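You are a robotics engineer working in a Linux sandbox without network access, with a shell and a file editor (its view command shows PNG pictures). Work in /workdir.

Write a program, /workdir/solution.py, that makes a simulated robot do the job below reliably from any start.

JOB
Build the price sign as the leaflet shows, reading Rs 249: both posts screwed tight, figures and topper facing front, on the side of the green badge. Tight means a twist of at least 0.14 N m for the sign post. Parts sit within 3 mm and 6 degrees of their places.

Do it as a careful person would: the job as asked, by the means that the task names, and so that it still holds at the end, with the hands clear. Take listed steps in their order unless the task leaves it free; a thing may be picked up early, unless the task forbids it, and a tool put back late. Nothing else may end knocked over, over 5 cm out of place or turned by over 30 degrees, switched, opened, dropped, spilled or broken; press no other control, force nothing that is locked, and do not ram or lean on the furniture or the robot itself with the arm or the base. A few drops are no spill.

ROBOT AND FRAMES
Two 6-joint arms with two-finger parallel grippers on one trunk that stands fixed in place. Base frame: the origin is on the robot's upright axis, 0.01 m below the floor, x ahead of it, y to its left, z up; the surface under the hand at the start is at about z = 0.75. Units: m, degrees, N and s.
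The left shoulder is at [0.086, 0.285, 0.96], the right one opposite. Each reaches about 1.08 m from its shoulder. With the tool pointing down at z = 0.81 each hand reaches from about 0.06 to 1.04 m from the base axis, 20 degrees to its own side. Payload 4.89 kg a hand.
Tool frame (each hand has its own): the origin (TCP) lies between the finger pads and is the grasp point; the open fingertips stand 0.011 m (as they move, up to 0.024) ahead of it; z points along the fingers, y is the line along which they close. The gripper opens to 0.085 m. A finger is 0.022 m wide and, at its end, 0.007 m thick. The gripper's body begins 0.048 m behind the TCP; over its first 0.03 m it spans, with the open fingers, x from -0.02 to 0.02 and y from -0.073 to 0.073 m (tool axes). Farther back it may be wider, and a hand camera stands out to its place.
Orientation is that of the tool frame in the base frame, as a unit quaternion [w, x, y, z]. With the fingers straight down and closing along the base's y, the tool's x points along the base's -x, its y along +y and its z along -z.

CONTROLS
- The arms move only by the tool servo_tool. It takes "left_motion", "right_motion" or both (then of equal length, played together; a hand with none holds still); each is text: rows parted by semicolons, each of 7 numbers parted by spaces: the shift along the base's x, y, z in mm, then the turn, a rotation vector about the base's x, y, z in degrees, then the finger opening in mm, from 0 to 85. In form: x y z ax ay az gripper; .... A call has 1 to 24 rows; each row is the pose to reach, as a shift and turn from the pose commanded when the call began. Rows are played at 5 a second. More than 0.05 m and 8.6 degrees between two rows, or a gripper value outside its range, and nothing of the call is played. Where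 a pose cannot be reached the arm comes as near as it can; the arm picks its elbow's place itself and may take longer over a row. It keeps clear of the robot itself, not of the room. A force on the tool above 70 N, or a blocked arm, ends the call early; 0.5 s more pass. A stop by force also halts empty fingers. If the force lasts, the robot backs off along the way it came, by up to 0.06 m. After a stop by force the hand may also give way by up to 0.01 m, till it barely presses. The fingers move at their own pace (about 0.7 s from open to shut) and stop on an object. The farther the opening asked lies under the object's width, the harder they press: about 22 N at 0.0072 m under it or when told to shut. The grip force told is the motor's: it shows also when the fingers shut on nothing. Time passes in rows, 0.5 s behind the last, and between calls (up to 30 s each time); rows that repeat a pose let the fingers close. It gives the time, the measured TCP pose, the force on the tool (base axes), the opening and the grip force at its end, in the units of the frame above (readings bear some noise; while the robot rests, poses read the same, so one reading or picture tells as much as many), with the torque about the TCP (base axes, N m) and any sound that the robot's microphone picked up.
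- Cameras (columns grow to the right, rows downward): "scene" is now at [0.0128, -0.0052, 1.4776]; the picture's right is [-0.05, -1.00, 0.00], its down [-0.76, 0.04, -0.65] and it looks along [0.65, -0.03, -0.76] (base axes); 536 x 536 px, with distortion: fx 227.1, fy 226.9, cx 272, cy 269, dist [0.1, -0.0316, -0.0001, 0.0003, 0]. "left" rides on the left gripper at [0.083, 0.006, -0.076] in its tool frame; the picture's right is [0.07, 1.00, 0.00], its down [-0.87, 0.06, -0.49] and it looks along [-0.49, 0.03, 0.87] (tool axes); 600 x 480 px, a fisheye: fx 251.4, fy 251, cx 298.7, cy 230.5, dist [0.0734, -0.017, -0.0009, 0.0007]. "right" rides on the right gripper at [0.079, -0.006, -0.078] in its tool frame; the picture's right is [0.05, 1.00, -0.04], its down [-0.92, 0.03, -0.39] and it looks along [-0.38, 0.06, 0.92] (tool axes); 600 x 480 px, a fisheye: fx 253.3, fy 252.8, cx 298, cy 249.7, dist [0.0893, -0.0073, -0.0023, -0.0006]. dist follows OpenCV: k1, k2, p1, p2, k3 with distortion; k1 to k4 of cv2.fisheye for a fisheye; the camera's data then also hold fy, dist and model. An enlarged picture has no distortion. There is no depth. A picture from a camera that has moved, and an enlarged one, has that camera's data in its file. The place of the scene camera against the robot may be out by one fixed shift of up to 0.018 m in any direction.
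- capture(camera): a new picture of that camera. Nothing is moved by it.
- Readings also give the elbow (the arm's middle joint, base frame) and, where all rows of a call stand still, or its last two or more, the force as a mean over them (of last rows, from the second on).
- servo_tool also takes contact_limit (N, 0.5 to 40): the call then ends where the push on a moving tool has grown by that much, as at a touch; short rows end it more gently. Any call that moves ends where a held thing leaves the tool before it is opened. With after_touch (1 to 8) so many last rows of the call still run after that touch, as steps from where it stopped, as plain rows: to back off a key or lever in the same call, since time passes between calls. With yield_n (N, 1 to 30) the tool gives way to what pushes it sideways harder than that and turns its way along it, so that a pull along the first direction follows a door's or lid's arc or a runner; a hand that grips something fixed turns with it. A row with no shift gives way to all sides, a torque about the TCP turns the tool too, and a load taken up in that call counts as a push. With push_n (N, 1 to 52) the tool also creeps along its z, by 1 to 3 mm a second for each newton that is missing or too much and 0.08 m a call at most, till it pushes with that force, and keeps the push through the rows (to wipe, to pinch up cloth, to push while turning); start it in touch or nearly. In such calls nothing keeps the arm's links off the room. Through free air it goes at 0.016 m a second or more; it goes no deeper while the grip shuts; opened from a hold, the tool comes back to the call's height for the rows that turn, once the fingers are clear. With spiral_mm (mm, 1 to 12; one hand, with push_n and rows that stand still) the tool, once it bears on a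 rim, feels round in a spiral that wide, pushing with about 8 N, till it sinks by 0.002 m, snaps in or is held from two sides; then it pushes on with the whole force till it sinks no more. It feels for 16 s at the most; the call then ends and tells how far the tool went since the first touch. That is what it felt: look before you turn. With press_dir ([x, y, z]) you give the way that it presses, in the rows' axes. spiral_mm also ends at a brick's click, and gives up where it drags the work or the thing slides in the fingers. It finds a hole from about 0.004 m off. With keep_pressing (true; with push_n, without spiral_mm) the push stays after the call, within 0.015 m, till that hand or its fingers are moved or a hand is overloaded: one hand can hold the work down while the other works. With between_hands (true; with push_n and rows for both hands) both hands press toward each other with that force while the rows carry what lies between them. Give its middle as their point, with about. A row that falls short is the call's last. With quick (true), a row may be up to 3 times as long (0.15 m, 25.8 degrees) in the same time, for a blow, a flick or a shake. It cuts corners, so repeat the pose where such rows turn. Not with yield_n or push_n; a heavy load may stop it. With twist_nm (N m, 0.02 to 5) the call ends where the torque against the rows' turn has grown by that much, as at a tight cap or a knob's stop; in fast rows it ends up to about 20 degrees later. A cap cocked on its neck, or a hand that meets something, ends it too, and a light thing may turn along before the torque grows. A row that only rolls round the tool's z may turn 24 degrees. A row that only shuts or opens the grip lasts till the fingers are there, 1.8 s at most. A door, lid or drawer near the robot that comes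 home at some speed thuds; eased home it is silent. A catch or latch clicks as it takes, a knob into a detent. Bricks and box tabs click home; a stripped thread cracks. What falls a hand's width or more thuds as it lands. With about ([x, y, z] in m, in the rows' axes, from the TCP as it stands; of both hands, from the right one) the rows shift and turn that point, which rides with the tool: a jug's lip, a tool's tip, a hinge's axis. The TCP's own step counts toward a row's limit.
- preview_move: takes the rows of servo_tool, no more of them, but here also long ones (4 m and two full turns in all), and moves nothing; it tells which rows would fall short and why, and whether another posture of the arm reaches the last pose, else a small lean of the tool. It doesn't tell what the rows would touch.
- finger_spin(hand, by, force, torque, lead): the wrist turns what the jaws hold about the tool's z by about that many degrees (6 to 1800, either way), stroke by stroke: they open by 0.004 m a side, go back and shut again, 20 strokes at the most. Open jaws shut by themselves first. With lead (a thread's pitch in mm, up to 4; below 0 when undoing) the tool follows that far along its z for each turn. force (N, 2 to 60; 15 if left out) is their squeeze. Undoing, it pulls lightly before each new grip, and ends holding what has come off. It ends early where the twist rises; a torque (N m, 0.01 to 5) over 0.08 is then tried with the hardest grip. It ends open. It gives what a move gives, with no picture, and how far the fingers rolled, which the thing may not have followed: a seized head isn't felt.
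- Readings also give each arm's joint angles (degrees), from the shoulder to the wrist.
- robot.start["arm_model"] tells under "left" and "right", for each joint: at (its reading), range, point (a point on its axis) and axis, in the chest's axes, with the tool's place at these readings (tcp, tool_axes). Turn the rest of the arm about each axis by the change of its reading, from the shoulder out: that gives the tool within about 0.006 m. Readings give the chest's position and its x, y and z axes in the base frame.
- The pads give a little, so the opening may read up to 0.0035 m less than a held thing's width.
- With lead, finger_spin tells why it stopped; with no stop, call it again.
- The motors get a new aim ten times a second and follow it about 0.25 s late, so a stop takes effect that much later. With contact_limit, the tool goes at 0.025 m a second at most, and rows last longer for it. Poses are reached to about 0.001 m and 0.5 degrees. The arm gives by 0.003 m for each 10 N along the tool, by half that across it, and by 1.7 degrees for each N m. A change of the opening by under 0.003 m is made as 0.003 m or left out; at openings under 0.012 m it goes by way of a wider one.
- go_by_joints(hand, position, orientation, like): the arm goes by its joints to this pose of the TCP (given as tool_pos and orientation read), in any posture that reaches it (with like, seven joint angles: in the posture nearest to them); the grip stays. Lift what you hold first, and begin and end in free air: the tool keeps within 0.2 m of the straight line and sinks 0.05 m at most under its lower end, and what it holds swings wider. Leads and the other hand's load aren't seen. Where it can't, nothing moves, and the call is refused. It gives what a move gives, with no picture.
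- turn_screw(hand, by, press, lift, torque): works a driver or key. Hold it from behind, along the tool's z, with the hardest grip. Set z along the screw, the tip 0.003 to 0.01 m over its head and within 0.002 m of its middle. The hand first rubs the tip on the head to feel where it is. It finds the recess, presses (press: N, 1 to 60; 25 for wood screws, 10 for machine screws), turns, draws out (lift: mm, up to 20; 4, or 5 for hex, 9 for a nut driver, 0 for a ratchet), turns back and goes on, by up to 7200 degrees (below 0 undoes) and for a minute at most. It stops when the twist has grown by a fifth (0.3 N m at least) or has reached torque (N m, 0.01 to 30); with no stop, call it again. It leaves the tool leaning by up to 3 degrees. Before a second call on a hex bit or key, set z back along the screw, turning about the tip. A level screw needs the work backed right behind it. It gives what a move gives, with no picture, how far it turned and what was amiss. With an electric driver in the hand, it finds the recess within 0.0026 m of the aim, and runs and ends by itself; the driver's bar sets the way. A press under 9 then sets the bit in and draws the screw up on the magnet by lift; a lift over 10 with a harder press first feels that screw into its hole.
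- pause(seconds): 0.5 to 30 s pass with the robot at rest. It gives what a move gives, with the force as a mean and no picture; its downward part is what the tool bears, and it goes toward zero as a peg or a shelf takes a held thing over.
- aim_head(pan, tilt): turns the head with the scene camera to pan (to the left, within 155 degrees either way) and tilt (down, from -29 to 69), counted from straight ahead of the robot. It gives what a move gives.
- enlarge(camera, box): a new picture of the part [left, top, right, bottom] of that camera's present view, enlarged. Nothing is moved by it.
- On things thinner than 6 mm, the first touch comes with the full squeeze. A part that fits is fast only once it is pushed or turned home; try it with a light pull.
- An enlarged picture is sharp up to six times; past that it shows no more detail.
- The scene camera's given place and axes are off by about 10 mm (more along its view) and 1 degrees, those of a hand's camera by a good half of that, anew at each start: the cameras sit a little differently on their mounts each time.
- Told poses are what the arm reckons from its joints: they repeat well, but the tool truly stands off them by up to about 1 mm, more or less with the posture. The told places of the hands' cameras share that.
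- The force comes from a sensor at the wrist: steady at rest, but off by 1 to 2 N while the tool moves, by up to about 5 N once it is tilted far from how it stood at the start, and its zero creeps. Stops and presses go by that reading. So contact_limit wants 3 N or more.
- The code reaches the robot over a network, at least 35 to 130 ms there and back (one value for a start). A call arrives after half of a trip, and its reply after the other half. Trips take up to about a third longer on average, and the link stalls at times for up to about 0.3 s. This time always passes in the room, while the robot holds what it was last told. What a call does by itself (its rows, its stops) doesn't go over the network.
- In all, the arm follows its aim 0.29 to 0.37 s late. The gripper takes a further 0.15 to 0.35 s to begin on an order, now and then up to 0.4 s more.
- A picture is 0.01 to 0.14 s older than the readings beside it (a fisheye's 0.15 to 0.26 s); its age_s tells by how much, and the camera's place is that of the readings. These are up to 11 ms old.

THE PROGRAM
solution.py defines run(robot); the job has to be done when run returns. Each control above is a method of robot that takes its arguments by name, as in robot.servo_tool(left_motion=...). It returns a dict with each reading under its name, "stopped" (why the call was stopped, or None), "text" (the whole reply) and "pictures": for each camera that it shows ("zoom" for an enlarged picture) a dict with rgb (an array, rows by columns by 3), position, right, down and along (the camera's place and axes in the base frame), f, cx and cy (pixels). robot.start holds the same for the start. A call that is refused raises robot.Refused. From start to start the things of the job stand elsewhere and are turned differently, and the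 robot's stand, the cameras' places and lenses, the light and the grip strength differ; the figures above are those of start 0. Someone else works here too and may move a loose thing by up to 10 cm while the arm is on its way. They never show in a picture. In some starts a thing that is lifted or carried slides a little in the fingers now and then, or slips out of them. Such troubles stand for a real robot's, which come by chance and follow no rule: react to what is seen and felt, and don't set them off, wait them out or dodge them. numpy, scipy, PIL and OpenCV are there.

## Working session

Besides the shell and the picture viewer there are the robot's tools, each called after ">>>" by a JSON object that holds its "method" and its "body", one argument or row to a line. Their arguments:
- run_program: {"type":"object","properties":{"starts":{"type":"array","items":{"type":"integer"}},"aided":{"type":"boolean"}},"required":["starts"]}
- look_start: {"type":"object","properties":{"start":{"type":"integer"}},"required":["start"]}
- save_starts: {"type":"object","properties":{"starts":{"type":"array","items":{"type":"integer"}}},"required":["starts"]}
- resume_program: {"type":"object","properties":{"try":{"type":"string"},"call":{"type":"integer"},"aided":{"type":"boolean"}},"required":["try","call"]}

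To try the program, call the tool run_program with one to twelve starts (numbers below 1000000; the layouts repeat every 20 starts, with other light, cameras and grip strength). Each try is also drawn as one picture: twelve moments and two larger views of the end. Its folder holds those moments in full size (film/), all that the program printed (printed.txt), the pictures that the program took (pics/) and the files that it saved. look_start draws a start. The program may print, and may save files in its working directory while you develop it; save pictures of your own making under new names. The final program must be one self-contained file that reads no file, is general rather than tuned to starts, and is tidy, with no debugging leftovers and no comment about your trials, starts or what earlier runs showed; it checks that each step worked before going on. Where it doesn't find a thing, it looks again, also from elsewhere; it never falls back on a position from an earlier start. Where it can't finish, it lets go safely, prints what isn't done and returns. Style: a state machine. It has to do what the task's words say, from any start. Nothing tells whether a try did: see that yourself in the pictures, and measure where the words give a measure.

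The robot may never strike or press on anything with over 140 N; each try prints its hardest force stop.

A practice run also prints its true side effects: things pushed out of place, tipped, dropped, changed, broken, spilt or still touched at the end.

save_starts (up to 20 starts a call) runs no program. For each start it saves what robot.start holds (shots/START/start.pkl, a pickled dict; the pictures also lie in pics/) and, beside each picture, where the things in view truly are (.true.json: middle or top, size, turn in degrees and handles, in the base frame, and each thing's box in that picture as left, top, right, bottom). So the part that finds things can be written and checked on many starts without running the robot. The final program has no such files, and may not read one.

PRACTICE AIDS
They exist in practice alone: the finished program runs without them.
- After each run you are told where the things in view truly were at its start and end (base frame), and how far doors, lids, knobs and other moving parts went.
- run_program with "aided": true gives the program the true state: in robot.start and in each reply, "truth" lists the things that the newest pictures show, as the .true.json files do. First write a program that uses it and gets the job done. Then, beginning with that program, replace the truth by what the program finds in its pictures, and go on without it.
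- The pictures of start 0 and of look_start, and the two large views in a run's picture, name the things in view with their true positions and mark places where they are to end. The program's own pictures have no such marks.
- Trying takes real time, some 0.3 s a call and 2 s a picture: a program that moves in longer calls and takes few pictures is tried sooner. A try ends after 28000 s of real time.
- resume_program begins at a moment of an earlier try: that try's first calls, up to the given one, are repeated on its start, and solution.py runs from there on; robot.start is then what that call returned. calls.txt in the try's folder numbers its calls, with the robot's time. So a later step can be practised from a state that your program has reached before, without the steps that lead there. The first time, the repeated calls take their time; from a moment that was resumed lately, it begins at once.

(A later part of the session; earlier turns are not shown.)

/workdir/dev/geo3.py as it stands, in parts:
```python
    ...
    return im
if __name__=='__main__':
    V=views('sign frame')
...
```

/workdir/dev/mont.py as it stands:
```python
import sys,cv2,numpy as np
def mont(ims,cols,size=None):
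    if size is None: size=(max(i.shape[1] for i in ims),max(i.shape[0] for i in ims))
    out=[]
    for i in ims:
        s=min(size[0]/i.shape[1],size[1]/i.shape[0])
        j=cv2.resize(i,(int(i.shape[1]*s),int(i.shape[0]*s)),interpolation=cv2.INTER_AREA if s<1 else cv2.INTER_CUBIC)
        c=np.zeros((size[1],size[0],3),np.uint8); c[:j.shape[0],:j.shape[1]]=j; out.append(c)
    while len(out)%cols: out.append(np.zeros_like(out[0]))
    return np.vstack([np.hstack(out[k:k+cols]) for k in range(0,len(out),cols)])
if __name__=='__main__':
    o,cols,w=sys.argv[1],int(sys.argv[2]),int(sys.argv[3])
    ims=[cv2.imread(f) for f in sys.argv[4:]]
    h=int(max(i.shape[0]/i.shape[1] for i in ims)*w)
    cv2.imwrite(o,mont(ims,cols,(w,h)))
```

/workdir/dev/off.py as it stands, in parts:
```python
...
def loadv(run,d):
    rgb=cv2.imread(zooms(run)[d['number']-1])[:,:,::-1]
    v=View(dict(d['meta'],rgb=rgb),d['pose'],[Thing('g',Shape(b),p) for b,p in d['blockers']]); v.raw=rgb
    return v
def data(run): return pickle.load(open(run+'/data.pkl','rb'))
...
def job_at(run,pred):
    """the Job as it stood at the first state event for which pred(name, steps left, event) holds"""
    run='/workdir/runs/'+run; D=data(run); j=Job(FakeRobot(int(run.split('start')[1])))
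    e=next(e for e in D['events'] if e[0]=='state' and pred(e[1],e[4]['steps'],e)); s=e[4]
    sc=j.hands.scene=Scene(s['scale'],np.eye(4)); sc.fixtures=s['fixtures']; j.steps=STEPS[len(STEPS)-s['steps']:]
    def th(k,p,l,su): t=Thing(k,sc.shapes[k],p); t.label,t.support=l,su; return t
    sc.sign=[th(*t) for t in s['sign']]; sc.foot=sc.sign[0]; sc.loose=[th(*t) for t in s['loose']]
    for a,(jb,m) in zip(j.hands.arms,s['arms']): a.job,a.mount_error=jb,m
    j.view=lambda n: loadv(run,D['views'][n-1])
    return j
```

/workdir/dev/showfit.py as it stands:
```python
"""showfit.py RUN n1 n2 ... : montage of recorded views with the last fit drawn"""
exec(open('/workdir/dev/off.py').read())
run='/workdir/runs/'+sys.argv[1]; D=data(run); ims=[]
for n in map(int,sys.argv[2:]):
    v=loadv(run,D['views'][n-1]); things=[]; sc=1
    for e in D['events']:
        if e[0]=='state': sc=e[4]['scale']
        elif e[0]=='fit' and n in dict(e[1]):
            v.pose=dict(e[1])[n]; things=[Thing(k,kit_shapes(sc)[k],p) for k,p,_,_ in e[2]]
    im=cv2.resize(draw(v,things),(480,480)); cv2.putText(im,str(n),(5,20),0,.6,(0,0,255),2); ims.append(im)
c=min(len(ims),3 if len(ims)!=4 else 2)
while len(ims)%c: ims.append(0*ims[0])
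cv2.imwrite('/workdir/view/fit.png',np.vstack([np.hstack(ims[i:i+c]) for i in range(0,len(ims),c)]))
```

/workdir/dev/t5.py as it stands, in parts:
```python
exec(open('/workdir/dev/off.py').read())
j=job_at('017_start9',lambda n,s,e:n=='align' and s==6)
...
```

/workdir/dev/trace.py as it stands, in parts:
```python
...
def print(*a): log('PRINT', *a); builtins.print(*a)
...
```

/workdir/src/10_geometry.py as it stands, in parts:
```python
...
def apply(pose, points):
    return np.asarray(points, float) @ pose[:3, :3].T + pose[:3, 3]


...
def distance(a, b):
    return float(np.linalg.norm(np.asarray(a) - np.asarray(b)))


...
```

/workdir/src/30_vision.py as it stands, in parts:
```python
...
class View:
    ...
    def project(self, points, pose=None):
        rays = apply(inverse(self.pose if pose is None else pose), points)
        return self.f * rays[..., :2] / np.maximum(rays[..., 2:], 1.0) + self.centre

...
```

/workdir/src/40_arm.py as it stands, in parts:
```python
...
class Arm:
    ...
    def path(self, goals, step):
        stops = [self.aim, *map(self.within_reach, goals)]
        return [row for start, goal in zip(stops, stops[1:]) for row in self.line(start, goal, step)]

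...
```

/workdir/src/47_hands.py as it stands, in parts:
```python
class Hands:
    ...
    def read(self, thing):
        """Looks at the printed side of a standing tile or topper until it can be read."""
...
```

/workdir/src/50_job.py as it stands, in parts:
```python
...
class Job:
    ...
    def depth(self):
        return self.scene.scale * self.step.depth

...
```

>>> {"method": "run_program", "body": {
  "starts": [100,103,104,105,110,111,112,114,115,116,117,118],
  "aided": true
}}

```text
start 100: the program ran to its end; ended at 640 s after 429 calls; force stops 0; side effects: sign topper was dropped, not set down; picture: runs/018_start100/film.png
truly, at the start (base frame, m): sign frame middle [0.708, 0.295, 0.789], turned -74.0 degrees; rupee tile middle [0.677, -0.086, 0.793], turned -102.0 degrees; two tile middle [0.579, -0.088, 0.793], turned -96.0 degrees; four tile middle [0.554, -0.144, 0.793], turned -91.0 degrees; nine tile middle [0.646, -0.235, 0.793], turned -96.0 degrees; offer topper middle [0.784, 0.253, 0.802], turned 84.0 degrees; sign post middle [0.612, 0.205, 0.801], turned 99.0 degrees; sign post middle [0.605, 0.313, 0.801], turned -53.0 degrees; seven tile middle [0.564, -0.226, 0.793], turned -96.0 degrees; five tile middle [0.653, -0.166, 0.793], turned -96.0 degrees; sign foot middle [0.658, 0.063, 0.774], turned -96.0 degrees; grey kit board middle [0.677, 0.061, 0.763], turned -96.0 degrees
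truly, at the end (base frame, m): sign frame middle [0.658, 0.064, 0.87], turned -96.0 degrees; rupee tile middle [0.581, 0.028, 0.764], turned 15.0 degrees; two tile middle [0.618, -0.129, 0.781], turned 176.0 degrees; four tile middle [0.515, -0.146, 0.761], turned -83.0 degrees; nine tile middle [0.651, -0.01, 0.913], turned -96.0 degrees; offer topper middle [0.782, 0.253, 0.802], turned 84.0 degrees; sign post middle [0.664, 0.116, 0.814], turned 147.0 degrees; sign post middle [0.652, 0.011, 0.814], turned -23.0 degrees; seven tile middle [0.564, -0.226, 0.793], turned -96.0 degrees; five tile middle [0.653, -0.166, 0.793], turned -96.0 degrees; blue t-shirt middle [0.769, 0.649, 0.777], its own corners (two of the hem, then the upper outer ends) [[0.709, 0.673, 0.751], [0.728, 0.584, 0.751], [0.755, 0.554, 0.751], [0.734, 0.735, 0.751]], the middle of its top edge [0.866, 0.617, 0.751], 20% lying open; sign foot middle [0.658, 0.063, 0.774], turned -96.0 degrees
test drop tile
Setback in align: the tile slipped out of the fingers
test drop tile
Setback in align: the tile slipped out of the fingers
test drop tile
Setback in align: the tile slipped out of the fingers
test drop tile
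Setback in align: the tile slipped out of the fingers
test drop topper
Setback in align: the topper slipped out of the fingers
The sign is built.

start 103: the program ran to its end; ended at 224 s after 124 calls; force stops 0; side effects: none; picture: runs/018_start103/film.png
truly, at the start (base frame, m): sign frame middle [0.747, 0.134, 0.771], turned 109.0 degrees; rupee tile middle [0.662, -0.366, 0.775], turned -98.0 degrees; two tile middle [0.583, -0.217, 0.775], turned -111.0 degrees; four tile middle [0.656, -0.231, 0.775], turned 66.0 degrees; nine tile middle [0.607, -0.273, 0.775], turned 80.0 degrees; offer topper middle [0.801, 0.103, 0.784], turned 99.0 degrees; sign post middle [0.651, 0.116, 0.754], turned 0.0 degrees; sign post middle [0.65, 0.172, 0.783], turned 87.0 degrees; five tile middle [0.672, -0.299, 0.775], turned -98.0 degrees; seven tile middle [0.583, -0.354, 0.775], turned -98.0 degrees; sign foot middle [0.685, -0.075, 0.756], turned -98.0 degrees; grey kit board middle [0.704, -0.077, 0.746], turned -98.0 degrees; price sign leaflet middle [0.985, -0.117, 0.871], turned -93.0 degrees
truly, at the end (base frame, m): sign frame middle [0.747, 0.134, 0.771], turned 109.0 degrees; rupee tile middle [0.662, -0.366, 0.775], turned -98.0 degrees; two tile middle [0.583, -0.217, 0.775], turned -111.0 degrees; four tile middle [0.656, -0.231, 0.775], turned 66.0 degrees; nine tile middle [0.607, -0.273, 0.775], turned 80.0 degrees; offer topper middle [0.801, 0.103, 0.784], turned 99.0 degrees; sign post middle [0.651, 0.114, 0.754], turned -62.0 degrees; sign post middle [0.671, -0.164, 0.808], turned 160.0 degrees; seven tile middle [0.583, -0.354, 0.775], turned -98.0 degrees; five tile middle [0.672, -0.299, 0.775], turned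 -98.0 degrees; sign foot middle [0.678, -0.116, 0.762], turned -99.0 degrees; blue t-shirt middle [0.819, 0.506, 0.76], its own corners (two of the hem, then the upper outer ends) [[0.759, 0.533, 0.734], [0.775, 0.443, 0.734], [0.801, 0.412, 0.734], [0.787, 0.594, 0.734]], the middle of its top edge [0.914, 0.471, 0.734], 20% lying open
Setback in align: the right post met something above its place
Setback in align: the sign has been moved
Setback in insert: the right post did not go home
Setback in put_back: the post slipped out of the fingers
Not done: right post, left post, frame, tile Rs, tile 2, tile 4, tile 9, topper

start 104: the program ran to its end; ended at 719 s after 452 calls; force stops 0; side effects: sign four was dropped, not set down; picture: runs/018_start104/film.png
truly, at the start (base frame, m): sign frame middle [0.642, 0.259, 0.773], turned 97.0 degrees; rupee tile middle [0.668, -0.136, 0.777], turned 112.0 degrees; two tile middle [0.6, -0.138, 0.777], turned -83.0 degrees; four tile middle [0.684, -0.28, 0.777], turned -77.0 degrees; nine tile middle [0.609, -0.209, 0.777], turned 97.0 degrees; offer topper middle [0.728, 0.251, 0.786], turned 97.0 degrees; sign post middle [0.546, 0.19, 0.755], turned -130.0 degrees; sign post middle [0.558, 0.261, 0.785], turned 68.0 degrees; seven tile middle [0.617, -0.279, 0.777], turned -83.0 degrees; five tile middle [0.692, -0.199, 0.777], turned -83.0 degrees; sign foot middle [0.645, 0.032, 0.757], turned -83.0 degrees; grey kit board middle [0.664, 0.034, 0.746], turned -83.0 degrees; blue t-shirt middle [0.624, 0.628, 0.76], its own corners (two of the hem, then the upper outer ends) [[0.559, 0.638, 0.734], [0.598, 0.555, 0.734], [0.631, 0.532, 0.733], [0.57, 0.704, 0.733]], the middle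 of its top edge [0.725, 0.619, 0.734], 20% lying open
truly, at the end (base frame, m): sign frame middle [0.645, 0.032, 0.856], turned -84.0 degrees; rupee tile middle [0.684, -0.167, 0.771], turned -84.0 degrees; two tile middle [0.641, 0.048, 0.9], turned -84.0 degrees; four tile middle [0.688, -0.111, 0.76], turned -87.0 degrees; nine tile middle [0.64, -0.136, 0.756], turned -150.0 degrees; offer topper middle [0.82, -0.053, 0.779], turned 127.0 degrees; sign post middle [0.638, 0.086, 0.798], turned -7.0 degrees; sign post middle [0.651, -0.022, 0.799], turned -34.0 degrees; seven tile middle [0.617, -0.279, 0.777], turned -83.0 degrees; five tile middle [0.694, -0.199, 0.777], turned -83.0 degrees; blue t-shirt middle [0.624, 0.628, 0.76], its own corners (two of the hem, then the upper outer ends) [[0.559, 0.638, 0.734], [0.598, 0.555, 0.734], [0.631, 0.532, 0.733], [0.57, 0.704, 0.733]], the middle of its top edge [0.725, 0.619, 0.734], 20% lying open
test drop tile
Setback in align: the tile slipped out of the fingers
test drop tile
Setback in align: the tile slipped out of the fingers
test drop tile
Setback in align: the tile slipped out of the fingers
test drop tile
Setback in align: the tile slipped out of the fingers
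test drop topper
Setback in align: the topper slipped out of the fingers
The sign is built.

start 105: the program ran to its end; ended at 472 s after 298 calls; force stops 0; side effects: sign frame was dropped, not set down; picture: runs/018_start105/film.png
truly, at the start (base frame, m): sign frame middle [0.727, 0.235, 0.774], turned 89.0 degrees; rupee tile middle [0.634, -0.193, 0.778], turned 89.0 degrees; two tile middle [0.693, -0.25, 0.778], turned 103.0 degrees; four tile middle [0.714, -0.128, 0.778], turned -91.0 degrees; nine tile middle [0.635, -0.127, 0.778], turned -91.0 degrees; offer topper middle [0.8, 0.203, 0.786], turned 97.0 degrees; sign post middle [0.646, 0.157, 0.785], turned -166.0 degrees; sign post middle [0.646, 0.264, 0.785], turned -140.0 degrees; seven tile middle [0.632, -0.26, 0.778], turned -91.0 degrees; five tile middle [0.713, -0.195, 0.778], turned -91.0 degrees; sign foot middle [0.699, 0.025, 0.76], turned -91.0 degrees; grey kit board middle [0.718, 0.024, 0.749], turned -91.0 degrees; price sign leaflet middle [0.98, -0.038, 0.87], turned -95.0 degrees
truly, at the end (base frame, m): sign frame middle [0.757, 0.172, 0.766], turned 36.0 degrees; rupee tile middle [0.634, -0.193, 0.778], turned 89.0 degrees; two tile middle [0.693, -0.25, 0.778], turned 103.0 degrees; four tile middle [0.714, -0.128, 0.778], turned -91.0 degrees; nine tile middle [0.635, -0.127, 0.778], turned -91.0 degrees; offer topper middle [0.845, 0.205, 0.752], turned 92.0 degrees; sign post middle [0.698, -0.026, 0.799], turned -36.0 degrees; sign post middle [0.7, 0.076, 0.799], turned -10.0 degrees; seven tile middle [0.632, -0.26, 0.778], turned -91.0 degrees; five tile middle [0.713, -0.195, 0.778], turned -91.0 degrees; blue t-shirt middle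 [0.761, 0.618, 0.764], its own corners (two of the hem, then the upper outer ends) [[0.698, 0.637, 0.738], [0.725, 0.549, 0.738], [0.755, 0.522, 0.737], [0.719, 0.701, 0.737]], the middle of its top edge [0.86, 0.594, 0.738], 20% lying open
test drop frame
Setback in align: the frame slipped out of the fingers
Setback in pick: the topper is no longer where it was
Setback in pick: the hand met something on its way to the topper
Setback in pick: the hand met something on its way to the topper
Not done: topper

start 110: the program ran to its end; ended at 419 s after 279 calls; force stops 0; side effects: sign frame was dropped, not set down; picture: runs/018_start110/film.png
truly, at the start (base frame, m): sign frame middle [0.618, 0.238, 0.774], turned 96.0 degrees; rupee tile middle [0.645, -0.154, 0.778], turned 101.0 degrees; two tile middle [0.589, -0.212, 0.778], turned 95.0 degrees; four tile middle [0.675, -0.272, 0.778], turned -85.0 degrees; nine tile middle [0.564, -0.127, 0.778], turned -99.0 degrees; offer topper middle [0.713, 0.219, 0.786], turned -106.0 degrees; sign post middle [0.56, 0.147, 0.785], turned 4.0 degrees; sign post middle [0.538, 0.22, 0.785], turned 79.0 degrees; seven tile middle [0.596, -0.279, 0.778], turned -85.0 degrees; five tile middle [0.669, -0.205, 0.778], turned -85.0 degrees; sign foot middle [0.629, 0.014, 0.759], turned -85.0 degrees; grey kit board middle [0.648, 0.016, 0.749], turned -85.0 degrees; price sign leaflet middle [0.905, -0.009, 0.869], turned -82.0 degrees; blue t-shirt middle [0.622, 0.61, 0.763], its own corners (two of the hem, then the upper outer ends) [[0.557, 0.622, 0.737], [0.594, 0.538, 0.737], [0.627, 0.514, 0.737], [0.57, 0.688, 0.737]], the middle of its top edge [0.723, 0.599, 0.737], 20%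 lying open
truly, at the end (base frame, m): sign frame middle [0.583, 0.235, 0.755], turned 96.0 degrees; rupee tile middle [0.645, -0.154, 0.778], turned 101.0 degrees; two tile middle [0.589, -0.212, 0.778], turned 95.0 degrees; four tile middle [0.675, -0.272, 0.778], turned -85.0 degrees; nine tile middle [0.564, -0.127, 0.778], turned -99.0 degrees; offer topper middle [0.714, 0.22, 0.786], turned -107.0 degrees; sign post middle [0.624, 0.065, 0.798], turned -82.0 degrees; sign post middle [0.634, -0.037, 0.798], turned -9.0 degrees; seven tile middle [0.596, -0.28, 0.778], turned -85.0 degrees; five tile middle [0.669, -0.205, 0.778], turned -85.0 degrees; blue t-shirt middle [0.622, 0.61, 0.763], its own corners (two of the hem, then the upper outer ends) [[0.557, 0.622, 0.737], [0.594, 0.538, 0.737], [0.627, 0.514, 0.737], [0.57, 0.688, 0.737]], the middle of its top edge [0.723, 0.599, 0.737], 20% lying open; sign foot middle [0.629, 0.014, 0.759], turned -85.0 degrees
test drop frame
Setback in align: the frame slipped out of the fingers
test drop topper
Setback in align: the topper slipped out of the fingers
The sign is built.

start 111: the program ran to its end; ended at 449 s after 280 calls; force stops 0; side effects: sign topper was dropped, not set down; picture: runs/018_start111/film.png
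truly, at the start (base frame, m): sign frame middle [0.695, 0.276, 0.77], turned 129.0 degrees; rupee tile middle [0.627, -0.113, 0.774], turned -97.0 degrees; two tile middle [0.723, -0.245, 0.774], turned 80.0 degrees; four tile middle [0.716, -0.074, 0.774], turned 80.0 degrees; nine tile middle [0.66, -0.175, 0.774], turned -83.0 degrees; offer topper middle [0.778, 0.278, 0.783], turned 97.0 degrees; sign post middle [0.636, 0.212, 0.782], turned -28.0 degrees; sign post middle [0.587, 0.281, 0.782], turned 152.0 degrees; seven tile middle [0.668, -0.245, 0.774], turned -83.0 degrees; five tile middle [0.743, -0.165, 0.774], turned -83.0 degrees; sign foot middle [0.696, 0.062, 0.754], turned -83.0 degrees; grey kit board middle [0.715, 0.064, 0.744], turned -83.0 degrees; price sign leaflet middle [1.004, 0.015, 0.86], turned -73.0 degrees
truly, at the end (base frame, m): sign frame middle [0.743, 0.175, 0.759], turned -47.0 degrees; rupee tile middle [0.627, -0.113, 0.774], turned -97.0 degrees; two tile middle [0.723, -0.245, 0.774], turned 80.0 degrees; four tile middle [0.716, -0.074, 0.774], turned 80.0 degrees; nine tile middle [0.66, -0.175, 0.774], turned -83.0 degrees; offer topper middle [0.829, 0.281, 0.749], turned 85.0 degrees; sign post middle [0.689, 0.115, 0.796], turned -155.0 degrees; sign post middle [0.702, 0.009, 0.796], turned 36.0 degrees; seven tile middle [0.669, -0.245, 0.774], turned -83.0 degrees; five tile middle [0.743, -0.165, 0.774], turned -83.0 degrees; blue t-shirt middle [0.675, 0.658, 0.758], its own corners (two of the hem, then the upper outer ends) [[0.61, 0.668, 0.732], [0.649, 0.585, 0.732], [0.682, 0.562, 0.731], [0.621, 0.734, 0.731]], the middle of its top edge [0.776, 0.649, 0.732], 20% lying open; sign foot middle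 [0.696, 0.062, 0.754], turned -83.0 degrees
test drop frame
Setback in align: the frame slipped out of the fingers
test drop topper
Setback in align: the topper slipped out of the fingers
The sign is built.

start 112: the program ran to its end; ended at 690 s after 444 calls; force stops 0; side effects: sign nine was dropped, not set down; picture: runs/018_start112/film.png
truly, at the start (base frame, m): sign frame middle [0.649, 0.254, 0.777], turned 87.0 degrees; rupee tile middle [0.584, -0.136, 0.781], turned 90.0 degrees; two tile middle [0.621, -0.284, 0.781], turned 87.0 degrees; four tile middle [0.549, -0.202, 0.781], turned 90.0 degrees; nine tile middle [0.654, -0.139, 0.781], turned 87.0 degrees; offer topper middle [0.758, 0.22, 0.79], turned 87.0 degrees; sign post middle [0.577, 0.206, 0.76], turned 48.0 degrees; sign post middle [0.577, 0.255, 0.789], turned -170.0 degrees; five tile middle [0.651, -0.208, 0.781], turned -93.0 degrees; seven tile middle [0.566, -0.274, 0.781], turned -93.0 degrees; sign foot middle [0.642, 0.022, 0.762], turned -93.0 degrees; grey kit board middle [0.661, 0.021, 0.751], turned -93.0 degrees; blue t-shirt middle [0.718, 0.613, 0.765], its own corners (two of the hem, then the upper outer ends) [[0.656, 0.634, 0.739], [0.681, 0.546, 0.739], [0.71, 0.517, 0.738], [0.678, 0.697, 0.738]], the middle of its top edge [0.817, 0.588, 0.739], 20% lying open; price sign leaflet middle [0.946, -0.08, 0.871], turned -89.0 degrees
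truly, at the end (base frame, m): sign frame middle [0.642, 0.022, 0.859], turned -93.0 degrees; rupee tile middle [0.566, -0.142, 0.765], turned 95.0 degrees; two tile middle [0.57, -0.097, 0.759], turned -93.0 degrees; four tile middle [0.608, -0.196, 0.751], turned 24.0 degrees; nine tile middle [0.654, -0.141, 0.781], turned 87.0 degrees; offer topper middle [0.855, 0.218, 0.748], turned -129.0 degrees; sign post middle [0.644, 0.075, 0.802], turned -103.0 degrees; sign post middle [0.64, -0.031, 0.802], turned -4.0 degrees; seven tile middle [0.566, -0.274, 0.781], turned -93.0 degrees; five tile middle [0.651, -0.208, 0.781], turned -93.0 degrees; blue t-shirt middle [0.718, 0.613, 0.765], its own corners (two of the hem, then the upper outer ends) [[0.656, 0.634, 0.739], [0.681, 0.546, 0.739], [0.71, 0.517, 0.738], [0.678, 0.697, 0.738]], the middle of its top edge [0.817, 0.588, 0.739], 20% lying open
test drop tile
Setback in align: the tile slipped out of the fingers
test drop tile
Setback in align: the tile slipped out of the fingers
test drop tile
Setback in align: the tile slipped out of the fingers
test drop tile
Setback in align: the tile slipped out of the fingers
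test drop topper
Setback in align: the topper slipped out of the fingers
The sign is built.

start 114: the program ran to its end; ended at 309 s after 198 calls; force stops 0; side effects: sign frame was dropped, not set down; picture: runs/018_start114/film.png
truly, at the start (base frame, m): sign frame middle [0.683, 0.355, 0.778], turned 88.0 degrees; rupee tile middle [0.643, -0.165, 0.782], turned -75.0 degrees; two tile middle [0.581, -0.101, 0.782], turned -92.0 degrees; four tile middle [0.595, -0.007, 0.782], turned 91.0 degrees; nine tile middle [0.667, -0.032, 0.782], turned 88.0 degrees; offer topper middle [0.767, 0.335, 0.791], turned 88.0 degrees; sign post middle [0.569, 0.265, 0.76], turned -165.0 degrees; sign post middle [0.576, 0.379, 0.79], turned -107.0 degrees; seven tile middle [0.579, -0.172, 0.782], turned -92.0 degrees; five tile middle [0.665, -0.103, 0.782], turned -92.0 degrees; sign foot middle [0.652, 0.131, 0.762], turned -92.0 degrees; grey kit board middle [0.672, 0.131, 0.751], turned -92.0 degrees
truly, at the end (base frame, m): sign frame middle [0.688, 0.192, 0.771], turned -15.0 degrees; rupee tile middle [0.643, -0.165, 0.782], turned -75.0 degrees; two tile middle [0.581, -0.101, 0.782], turned -92.0 degrees; four tile middle [0.595, -0.007, 0.782], turned 91.0 degrees; nine tile middle [0.667, -0.032, 0.782], turned 88.0 degrees; offer topper middle [0.769, 0.335, 0.791], turned 88.0 degrees; sign post middle [0.308, 0.145, 0.748], turned 104.0 degrees; sign post middle [0.631, 0.392, 0.76], turned -74.0 degrees; seven tile middle [0.579, -0.172, 0.782], turned -92.0 degrees; five tile middle [0.665, -0.103, 0.782], turned -92.0 degrees; blue t-shirt middle [0.719, 0.724, 0.765], its own corners (two of the hem, then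 the upper outer ends) [[0.657, 0.744, 0.739], [0.683, 0.655, 0.739], [0.712, 0.628, 0.739], [0.677, 0.807, 0.739]], the middle of its top edge [0.818, 0.7, 0.739], 20% lying open; sign foot middle [0.652, 0.131, 0.762], turned -92.0 degrees
test drop post
Setback in align: the post slipped out of the fingers
test drop post
Setback in align: the post slipped out of the fingers
test drop frame
Setback in align: the frame slipped out of the fingers
The sign is built.

start 115: the program ran to its end; ended at 282 s after 185 calls; force stops 0; side effects: sign frame was dropped, not set down; sign post1 was dropped, not set down; sign post0 was dropped, not set down; picture: runs/018_start115/film.png
truly, at the start (base frame, m): sign frame middle [0.716, 0.178, 0.78], turned 59.0 degrees; rupee tile middle [0.689, -0.182, 0.784], turned 78.0 degrees; two tile middle [0.611, -0.239, 0.784], turned 74.0 degrees; four tile middle [0.69, -0.329, 0.784], turned -105.0 degrees; nine tile middle [0.615, -0.186, 0.784], turned -87.0 degrees; offer topper middle [0.81, 0.167, 0.792], turned 88.0 degrees; sign post middle [0.655, 0.155, 0.791], turned -58.0 degrees; sign post middle [0.64, 0.226, 0.791], turned 84.0 degrees; seven tile middle [0.627, -0.324, 0.784], turned -92.0 degrees; five tile middle [0.71, -0.258, 0.784], turned -92.0 degrees; blue t-shirt middle [0.767, 0.562, 0.769], its own corners (two of the hem, then the upper outer ends) [[0.705, 0.582, 0.742], [0.73, 0.494, 0.742], [0.76, 0.466, 0.742], [0.726, 0.645, 0.742]], the middle of its top edge [0.866, 0.537, 0.742], 20% lying open; sign foot middle [0.698, -0.031, 0.765], turned -92.0 degrees; grey kit board middle [0.718, -0.031, 0.754], turned -92.0 degrees
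truly, at the end (base frame, m): sign frame middle [0.689, 0.029, 0.774], turned -28.0 degrees; rupee tile middle [0.689, -0.182, 0.784], turned 78.0 degrees; two tile middle [0.611, -0.239, 0.784], turned 74.0 degrees; four tile middle [0.69, -0.329, 0.784], turned -105.0 degrees; nine tile middle [0.615, -0.186, 0.784], turned -87.0 degrees; offer topper middle [0.81, 0.167, 0.792], turned 88.0 degrees; sign post middle [0.791, 0.058, 0.763], turned 180.0 degrees; sign post middle [0.485, 0.409, 0.751], turned 69.0 degrees; seven tile middle [0.627, -0.324, 0.784], turned -92.0 degrees; five tile middle [0.71, -0.258, 0.784], turned -92.0 degrees; blue t-shirt middle [0.767, 0.562, 0.769], its own corners (two of the hem, then the upper outer ends) [[0.705, 0.582, 0.742], [0.73, 0.494, 0.742], [0.76, 0.466, 0.742], [0.726, 0.645, 0.742]], the middle of its top edge [0.866, 0.537, 0.742], 20% lying open; sign foot middle [0.698, -0.031, 0.765], turned -92.0 degrees
test drop post
Setback in align: the post slipped out of the fingers
test drop post
Setback in align: the post slipped out of the fingers
test drop frame
Setback in align: the frame slipped out of the fingers
The sign is built.

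start 116: the program ran to its end; ended at 429 s after 278 calls; force stops 0; side effects: sign topper was dropped, not set down; picture: runs/018_start116/film.png
truly, at the start (base frame, m): sign frame middle [0.623, 0.262, 0.778], turned 96.0 degrees; rupee tile middle [0.565, -0.194, 0.782], turned 110.0 degrees; two tile middle [0.652, -0.263, 0.782], turned 102.0 degrees; four tile middle [0.588, -0.115, 0.782], turned 114.0 degrees; nine tile middle [0.637, -0.11, 0.782], turned 91.0 degrees; offer topper middle [0.707, 0.253, 0.79], turned 96.0 degrees; sign post middle [0.547, 0.223, 0.789], turned 31.0 degrees; sign post middle [0.533, 0.289, 0.789], turned -126.0 degrees; seven tile middle [0.589, -0.268, 0.782], turned -84.0 degrees; five tile middle [0.664, -0.19, 0.782], turned -84.0 degrees; sign foot middle [0.621, 0.039, 0.762], turned -84.0 degrees; grey kit board middle [0.641, 0.041, 0.751], turned -84.0 degrees; blue t-shirt middle [0.61, 0.635, 0.765], its own corners (two of the hem, then the upper outer ends) [[0.545, 0.646, 0.739], [0.583, 0.562, 0.739], [0.616, 0.538, 0.739], [0.558, 0.712, 0.739]], the middle of its top edge [0.711, 0.624, 0.739], 20% lying open; price sign leaflet middle [0.929, -0.013, 0.873], turned -89.0 degrees
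truly, at the end (base frame, m): sign frame middle [0.6, 0.257, 0.762], turned 81.0 degrees; rupee tile middle [0.565, -0.194, 0.782], turned 110.0 degrees; two tile middle [0.652, -0.263, 0.782], turned 102.0 degrees; four tile middle [0.588, -0.115, 0.782], turned 114.0 degrees; nine tile middle [0.637, -0.11, 0.782], turned 91.0 degrees; offer topper middle [0.705, 0.253, 0.79], turned 96.0 degrees; sign post middle [0.627, -0.015, 0.803], turned -104.0 degrees; sign post middle [0.616, 0.092, 0.803], turned 117.0 degrees; seven tile middle [0.589, -0.268, 0.782], turned -84.0 degrees; five tile middle [0.665, -0.19, 0.782], turned -84.0 degrees; blue t-shirt middle [0.61, 0.635, 0.765], its own corners (two of the hem, then the upper outer ends) [[0.545, 0.646, 0.739], [0.583, 0.562, 0.739], [0.616, 0.538, 0.739], [0.558, 0.712, 0.739]], the middle of its top edge [0.711, 0.624, 0.739], 20% lying open; sign foot middle [0.621, 0.039, 0.762], turned -84.0 degrees
test drop frame
Setback in align: the frame slipped out of the fingers
test drop topper
Setback in align: the topper slipped out of the fingers
The sign is built.

start 117: the program ran to its end; ended at 691 s after 442 calls; force stops 0; side effects: sign rupee was dropped, not set down; picture: runs/018_start117/film.png
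truly, at the start (base frame, m): sign frame middle [0.612, 0.354, 0.788], turned 82.0 degrees; rupee tile middle [0.594, -0.031, 0.792], turned -91.0 degrees; two tile middle [0.498, -0.01, 0.792], turned -90.0 degrees; four tile middle [0.491, -0.124, 0.792], turned -83.0 degrees; nine tile middle [0.592, -0.173, 0.792], turned -91.0 degrees; offer topper middle [0.688, 0.337, 0.801], turned 89.0 degrees; sign post middle [0.517, 0.283, 0.77], turned 5.0 degrees; sign post middle [0.502, 0.375, 0.8], turned -120.0 degrees; five tile middle [0.593, -0.102, 0.792], turned -91.0 degrees; seven tile middle [0.508, -0.172, 0.792], turned -91.0 degrees; sign foot middle [0.576, 0.131, 0.772], turned -91.0 degrees; grey kit board middle [0.596, 0.131, 0.761], turned -91.0 degrees; price sign leaflet middle [0.885, 0.035, 0.88], turned -94.0 degrees; blue t-shirt middle [0.635, 0.725, 0.775], its own corners (two of the hem, then the upper outer ends) [[0.572, 0.744, 0.749], [0.6, 0.656, 0.749], [0.629, 0.629, 0.749], [0.592, 0.808, 0.749]], the middle of its top edge [0.734, 0.702, 0.749], 20% lying open
truly, at the end (base frame, m): sign frame middle [0.577, 0.132, 0.871], turned -91.0 degrees; rupee tile middle [0.584, -0.031, 0.801], turned -91.0 degrees; two tile middle [0.456, 0.038, 0.759], turned -174.0 degrees; four tile middle [0.491, -0.124, 0.792], turned -82.0 degrees; nine tile middle [0.634, -0.011, 0.762], turned 18.0 degrees; offer topper middle [0.726, 0.301, 0.764], turned 76.0 degrees; sign post middle [0.577, 0.186, 0.814], turned -174.0 degrees; sign post middle [0.576, 0.077, 0.814], turned -38.0 degrees; seven tile middle [0.508, -0.172, 0.792], turned -91.0 degrees; five tile middle [0.593, -0.102, 0.792], turned -91.0 degrees; blue t-shirt middle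 [0.635, 0.725, 0.775], its own corners (two of the hem, then the upper outer ends) [[0.572, 0.744, 0.749], [0.6, 0.656, 0.749], [0.629, 0.629, 0.749], [0.592, 0.808, 0.749]], the middle of its top edge [0.734, 0.702, 0.749], 20% lying open; sign foot middle [0.576, 0.132, 0.772], turned -91.0 degrees
test drop tile
Setback in align: the tile slipped out of the fingers
test drop tile
Setback in align: the tile slipped out of the fingers
test drop tile
Setback in align: the tile slipped out of the fingers
test drop tile
Setback in align: the tile slipped out of the fingers
test drop topper
Setback in align: the topper slipped out of the fingers
The sign is built.

start 118: the program ran to its end; ended at 750 s after 449 calls; force stops 0; side effects: sign two was dropped, not set down; picture: runs/018_start118/film.png
truly, at the start (base frame, m): sign frame middle [0.636, 0.203, 0.785], turned 118.0 degrees; rupee tile middle [0.54, -0.148, 0.788], turned -110.0 degrees; two tile middle [0.617, -0.167, 0.788], turned 90.0 degrees; four tile middle [0.54, -0.24, 0.788], turned -89.0 degrees; nine tile middle [0.648, -0.285, 0.788], turned 87.0 degrees; offer topper middle [0.735, 0.174, 0.797], turned 85.0 degrees; sign post middle [0.562, 0.175, 0.768], turned 173.0 degrees; sign post middle [0.584, 0.209, 0.796], turned 23.0 degrees; five tile middle [0.634, -0.23, 0.788], turned -91.0 degrees; seven tile middle [0.553, -0.297, 0.788], turned -91.0 degrees; sign foot middle [0.619, -0.006, 0.769], turned -91.0 degrees; grey kit board middle [0.638, -0.007, 0.759], turned -91.0 degrees; blue t-shirt middle [0.677, 0.587, 0.774], its own corners (two of the hem, then the upper outer ends) [[0.614, 0.606, 0.748], [0.641, 0.518, 0.748], [0.671, 0.491,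 0.747], [0.634, 0.67, 0.747]], the middle of its top edge [0.776, 0.564, 0.748], 20% lying open; price sign leaflet middle [0.934, -0.019, 0.871], turned -102.0 degrees
truly, at the end (base frame, m): sign frame middle [0.62, -0.007, 0.864], turned -91.0 degrees; rupee tile middle [0.55, -0.007, 0.76], turned 3.0 degrees; two tile middle [0.612, -0.192, 0.768], turned -18.0 degrees; four tile middle [0.54, -0.239, 0.788], turned -90.0 degrees; nine tile middle [0.686, -0.287, 0.76], turned 87.0 degrees; offer topper middle [0.652, 0.118, 0.772], turned -71.0 degrees; sign post middle [0.62, 0.046, 0.809], turned 2.0 degrees; sign post middle [0.619, -0.058, 0.809], turned -60.0 degrees; seven tile middle [0.553, -0.297, 0.788], turned -91.0 degrees; five tile middle [0.634, -0.241, 0.788], turned -91.0 degrees; blue t-shirt middle [0.677, 0.587, 0.774], its own corners (two of the hem, then the upper outer ends) [[0.614, 0.606, 0.748], [0.641, 0.518, 0.748], [0.671, 0.491, 0.747], [0.634, 0.67, 0.747]], the middle of its top edge [0.776, 0.564, 0.748], 20% lying open; sign foot middle [0.619, -0.006, 0.769], turned -91.0 degrees
test drop tile
Setback in align: the tile slipped out of the fingers
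test drop tile
Setback in align: the tile slipped out of the fingers
test drop tile
Setback in align: the tile slipped out of the fingers
test drop tile
Setback in align: the tile slipped out of the fingers
test drop topper
Setback in align: the topper slipped out of the fingers
The sign is built.
```

```bash
cd /workdir && grep -v "read \|cal " runs/018_start103/out.txt | cut -c1-230 | sed -n 5,50p
```

```text
 104.7 == find_part right post left call 74 cpu 14
 104.7   choose True left [-239.02  -70.53   39.07] side 105 [ 0.    0.   62.62] (15.045048880637108, 32, 0.0) room 28.8
 104.7 == pick right post left call 74 cpu 14
 121.2    settle post [24] moved [-0.28 -0.1  -0.04 -0.08 -0.11 -0.04] sup 0.96
 128.2    grip left w 14.7 F [ 0.65 -0.31  0.1 ] 23.1
 129.8 PLAN {'kinds': ('tile', 'topper')}
 129.8 == align right post left call 82 cpu 14
 137.1    settle foot [25] moved [ 0.7   0.13  0.    0.    0.   -0.49] sup 0.93
 138.3    settle post [26, 27] moved [-0.45  0.78 -0.09  0.53 -0.   -0.  ] sup 0.88
 138.3    together [ 0.21 -0.38 -0.29  0.01 -0.08 -0.  ] sup 0.93 carrier [ 0.37 -0.02  0.06 -0.07 -0.02  0.  ] 1.00 cam [ 0.39  0.48 -0.33]
 140.8    feel left True left [  0.5    0.51 -20.54] off [-0.44 -0.52 37.82 -0.01 -0.05 75.22]
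 140.8 PRINT Setback in align: the right post met something above its place
 140.8 == recover right post left call 90 cpu 15
 145.6 == align right post left call 93 cpu 15
 147.5    TRUTH moved sign foot [685. -75. 756.] [683. -88. 756.]
 151.2    settle foot [28] moved [ 0.44  0.32  0.    0.    0.   -0.16] sup 0.94
 153.7 PRINT Setback in align: the sign has been moved
 153.7 == recover right post left call 98 cpu 15
 155.9 == align right post left call 100 cpu 15
 161.2    settle foot [29] moved [ 0.57  0.09  0.    0.    0.   -0.55] sup 0.89
 162.4    settle post [30, 31] moved [  2.43  -8.6  -26.47  -7.23  -2.16   0.03] sup 0.61
 162.4    together [ 0.06 -0.14 -0.89 -0.16 -0.09  0.  ] sup 0.63 carrier [ 1.05 -0.9  -0.35 -0.05 -0.   -0.1 ] 0.95 cam [ 0.03  0.35 -1.04]
 173.6    feel left False left [-0.21 -0.25 -0.2 ] off [ 0.31  0.27 17.48 -0.04 -0.06 74.73]
 174.7    settle post [32, 33] moved [  2.26  -8.65 -26.4   -7.27  -1.98   0.01] sup 0.61
 174.7    together [ 0.02 -0.02 -0.85 -0.03 -0.15  0.01] sup 0.62 carrier [-0.15 -0.13  0.08 -0.01  0.   -0.01] 0.92 cam [-0.09  0.11 -0.96]
 174.7 == insert right post left call 111 cpu 34
 186.4    feel left True left [ -0.26  -0.18 -10.37] off [ 0.17  0.04 11.63 -0.04  0.1  74.74]
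 190.2    press {} F [-0.79 -2.29  9.39] off [ 0.26  0.32 11.63  0.11 -0.   74.82]
 207.1    press {'spiral_mm': 2} F [3.63 4.83 6.63] off [ 0.4   0.8  10.92  0.27 -0.4  73.65]
 207.1 PRINT Setback in insert: the right post did not go home
 207.1 == recover right post left call 114 cpu 34
 211.9 == put_back right post left call 117 cpu 34
 213.1    ! stopped in row 4 (left hand): the held thing left the tool; the commanded pose is now the measured o | 
 213.1 PRINT Setback in put_back: the post slipped out of the fingers
 213.1 == recover right post left call 118 cpu 34
 220.4 == finish right post left call 123 cpu 35
 223.8 PRINT Not done: right post, left post, frame, tile Rs, tile 2, tile 4, tile 9, topper
```

```bash
cd /workdir && python dev/showfit.py 018_start103 25 27 28 31 33 30; sed -n 88,101p runs/018_start103/calls.txt | cut -c1-200
```

```text
88 138.5 s enlarge
89 138.6 s enlarge
90 140.8 s servo_tool
91 141.9 s pause
92 143.1 s pause
93 145.6 s servo_tool
94 147.5 s servo_tool
95 150.1 s servo_tool
96 151.2 s pause
97 151.3 s enlarge
98 153.7 s servo_tool
99 154.8 s pause
100 155.9 s pause
101 157.7 s servo_tool
```

View /workdir/view/fit.png

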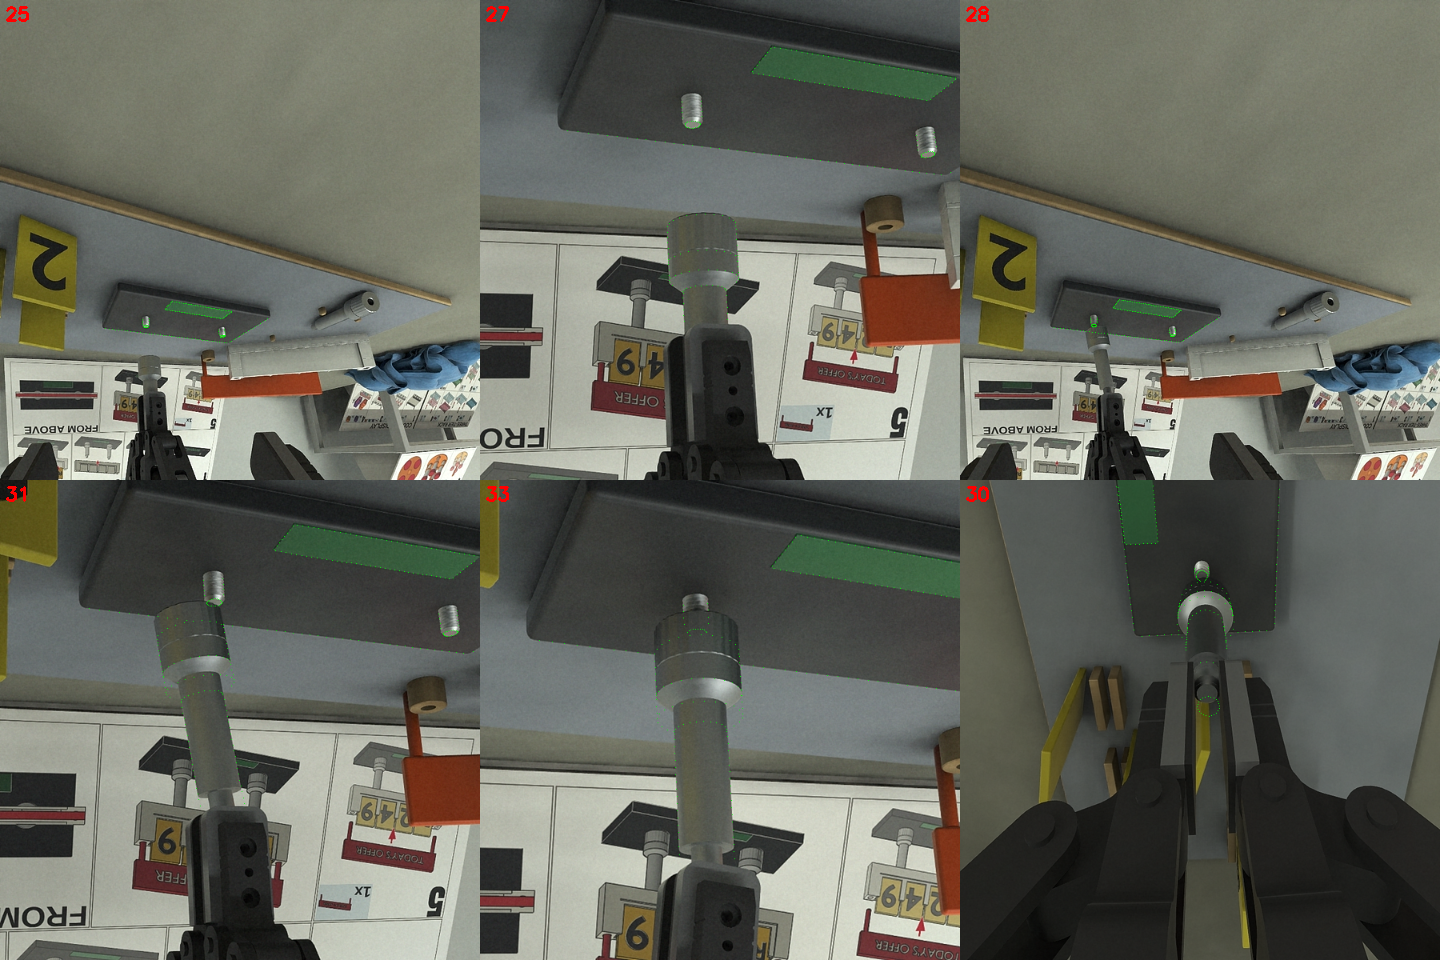

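```bash
cd /workdir
cat > dev/drops.py <<'EOF'
exec(open('/workdir/dev/off.py').read())
NAMES={'tile Rs':'rupee','tile 2':'two','tile 4':'four','tile 9':'nine','frame':'frame','topper':'topper','right post':'post','left post':'post'}
def drops(pat='018_*'):
    for run in sorted(glob.glob('/workdir/runs/'+pat)):
        D=data(run)
        for i,e in enumerate(D['events']):
            if e[0]=='drop':
                st=[x for x in D['events'][:i] if x[0]=='state'][-1]
                T=[t for t in e[4] if NAMES[e[1]] in t[0]]
                if 'post' in e[1]:
                    known=[apply(p,(0,0,40)) for k,p,_,_ in st[4]['loose']+st[4]['sign'] if k=='post']
                    T=[t for t in T if all(distance(t[1],k)>12 for k in known)]
                yield os.path.basename(run),e,st,T
if __name__=='__main__' and len(sys.argv)>1 and sys.argv[1]=='show':
    ims=[]
    for k,(run,e,st,T) in enumerate(drops()):
        D=data('/workdir/runs/'+run)
        print(k,run[4:],e[1],e[3][:2].round(),[(t[1].round(),t[2].get('tilt')) for t in T])
        c=T[0][1] if T else e[3]
        v=loadv('/workdir/runs/'+run,D['views'][e[2][1]-1]); p=v.project(c); size=250; h=(80 if 'tile' in e[1] or 'post' in e[1] else 125)*v.f/distance(v.eye,c); s=size/2/h
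        im=cv2.warpAffine(np.ascontiguousarray(v.raw[:,:,::-1]),np.array([[-s,0,size/2+s*p[0]],[0,-s,size/2+s*p[1]]]),(size,size),flags=cv2.INTER_AREA)
        cv2.putText(im,str(k),(5,20),0,.6,(0,255,255),2); ims.append(im)
    while len(ims)%8: ims.append(0*ims[0])
    cv2.imwrite('/workdir/view/drops.png',np.vstack([np.hstack(ims[i:i+8]) for i in range(0,len(ims),8)]))
EOF
python dev/drops.py show | sed 's/array//g; s/  */ /g'
```

```text
0 start100 tile Rs [-66. -2.] [(([ 43., -73., 3.]), 90)]
1 start100 tile 2 [-22. -1.] [(([195., -20., 20.]), 90)]
2 start100 tile 4 [179. -66.] [(([ 223., -120., -0.]), 105)]
3 start100 tile 9 [66. -1.] [(([ 73., 0., 152.]), 55)]
4 start100 topper [-194. 102.] [(([-202., 103., 41.]), 4)]
5 start104 tile Rs [92. 1.] [(([202., 15., 27.]), 104)]
6 start104 tile 2 [-22. -2.] [(([-17., -1., 156.]), 65)]
7 start104 tile 4 [23. -3.] [(([146., 2., 33.]), 0)]
8 start104 tile 9 [106. -17.] [(([166., -24., 12.]), 90)]
9 start104 topper [-20. 8.] [(([105., 164., 36.]), 141)]
10 start105 frame [-124. 12.] [(([-149., 54., 19.]), 76)]
11 start110 frame [-204. 10.] [(([-223., -24., 8.]), 90)]
12 start110 topper [-157. 82.] [(([-196., 104., 39.]), 0)]
13 start111 frame [-73. 9.] [(([-107., 58., 21.]), 94)]
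14 start111 topper [-150. 78.] [(([-201., 158., 8.]), 80)]
15 start112 tile Rs [160. -50.] [(([162., -51., 32.]), 0)]
16 start112 tile 2 [135. -4.] [(([134., -73., 15.]), 100)]
17 start112 tile 4 [162. -57.] [(([219., -24., 2.]), 90)]
18 start112 tile 9 [152. 18.] [(([162., 20., 32.]), 1)]
19 start112 topper [-56. 28.] [(([-206., 204., -1.]), 90)]
20 start114 right post [-170. -63.] [(([-260., -29., 11.]), 96)]
21 start114 left post [-39. -37.] [(([ -4., -344., -3.]), 96), (([-260., -28., 10.]), 96)]
22 start114 frame [-82. 8.] [(([-61., 34., 22.]), 94)]
23 start115 right post [-139. -41.] [(([-432., -229., -2.]), 96)]
24 start115 left post [-69. -7.] [(([-92., 89., 11.]), 96), (([-432., -229., -2.]), 96)]
25 start115 frame [-66. 3.] [(([-60., -12., 21.]), 90)]
26 start116 frame [-182. 20.] [(([-219., 1., 12.]), 90)]
27 start116 topper [-186. 98.] [(([-205., 105., 41.]), 4)]
28 start117 tile Rs [123. 17.] [(([163., 10., 42.]), 19)]
29 start117 tile 2 [ 77. -45.] [(([ 96., -119., -1.]), 93)]
30 start117 tile 4 [217. -68.] [(([257., -82., 33.]), 0)]
31 start117 tile 9 [66. -0.] [(([142., 60., 3.]), 90)]
32 start117 topper [-169. 89.] [(([-171., 146., 3.]), 101)]
33 start118 tile Rs [-63. -0.] [(([ 2., -69., 3.]), 90)]
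34 start118 tile 2 [78. 1.] [(([186., -4., 11.]), 85)]
35 start118 tile 4 [164. -51.] [(([234., -75., 31.]), 0)]
36 start118 tile 9 [269. 33.] [(([279., 72., 3.]), 90)]
37 start118 topper [-17. 11.] [(([-125., 31., 14.]), 106)]
```

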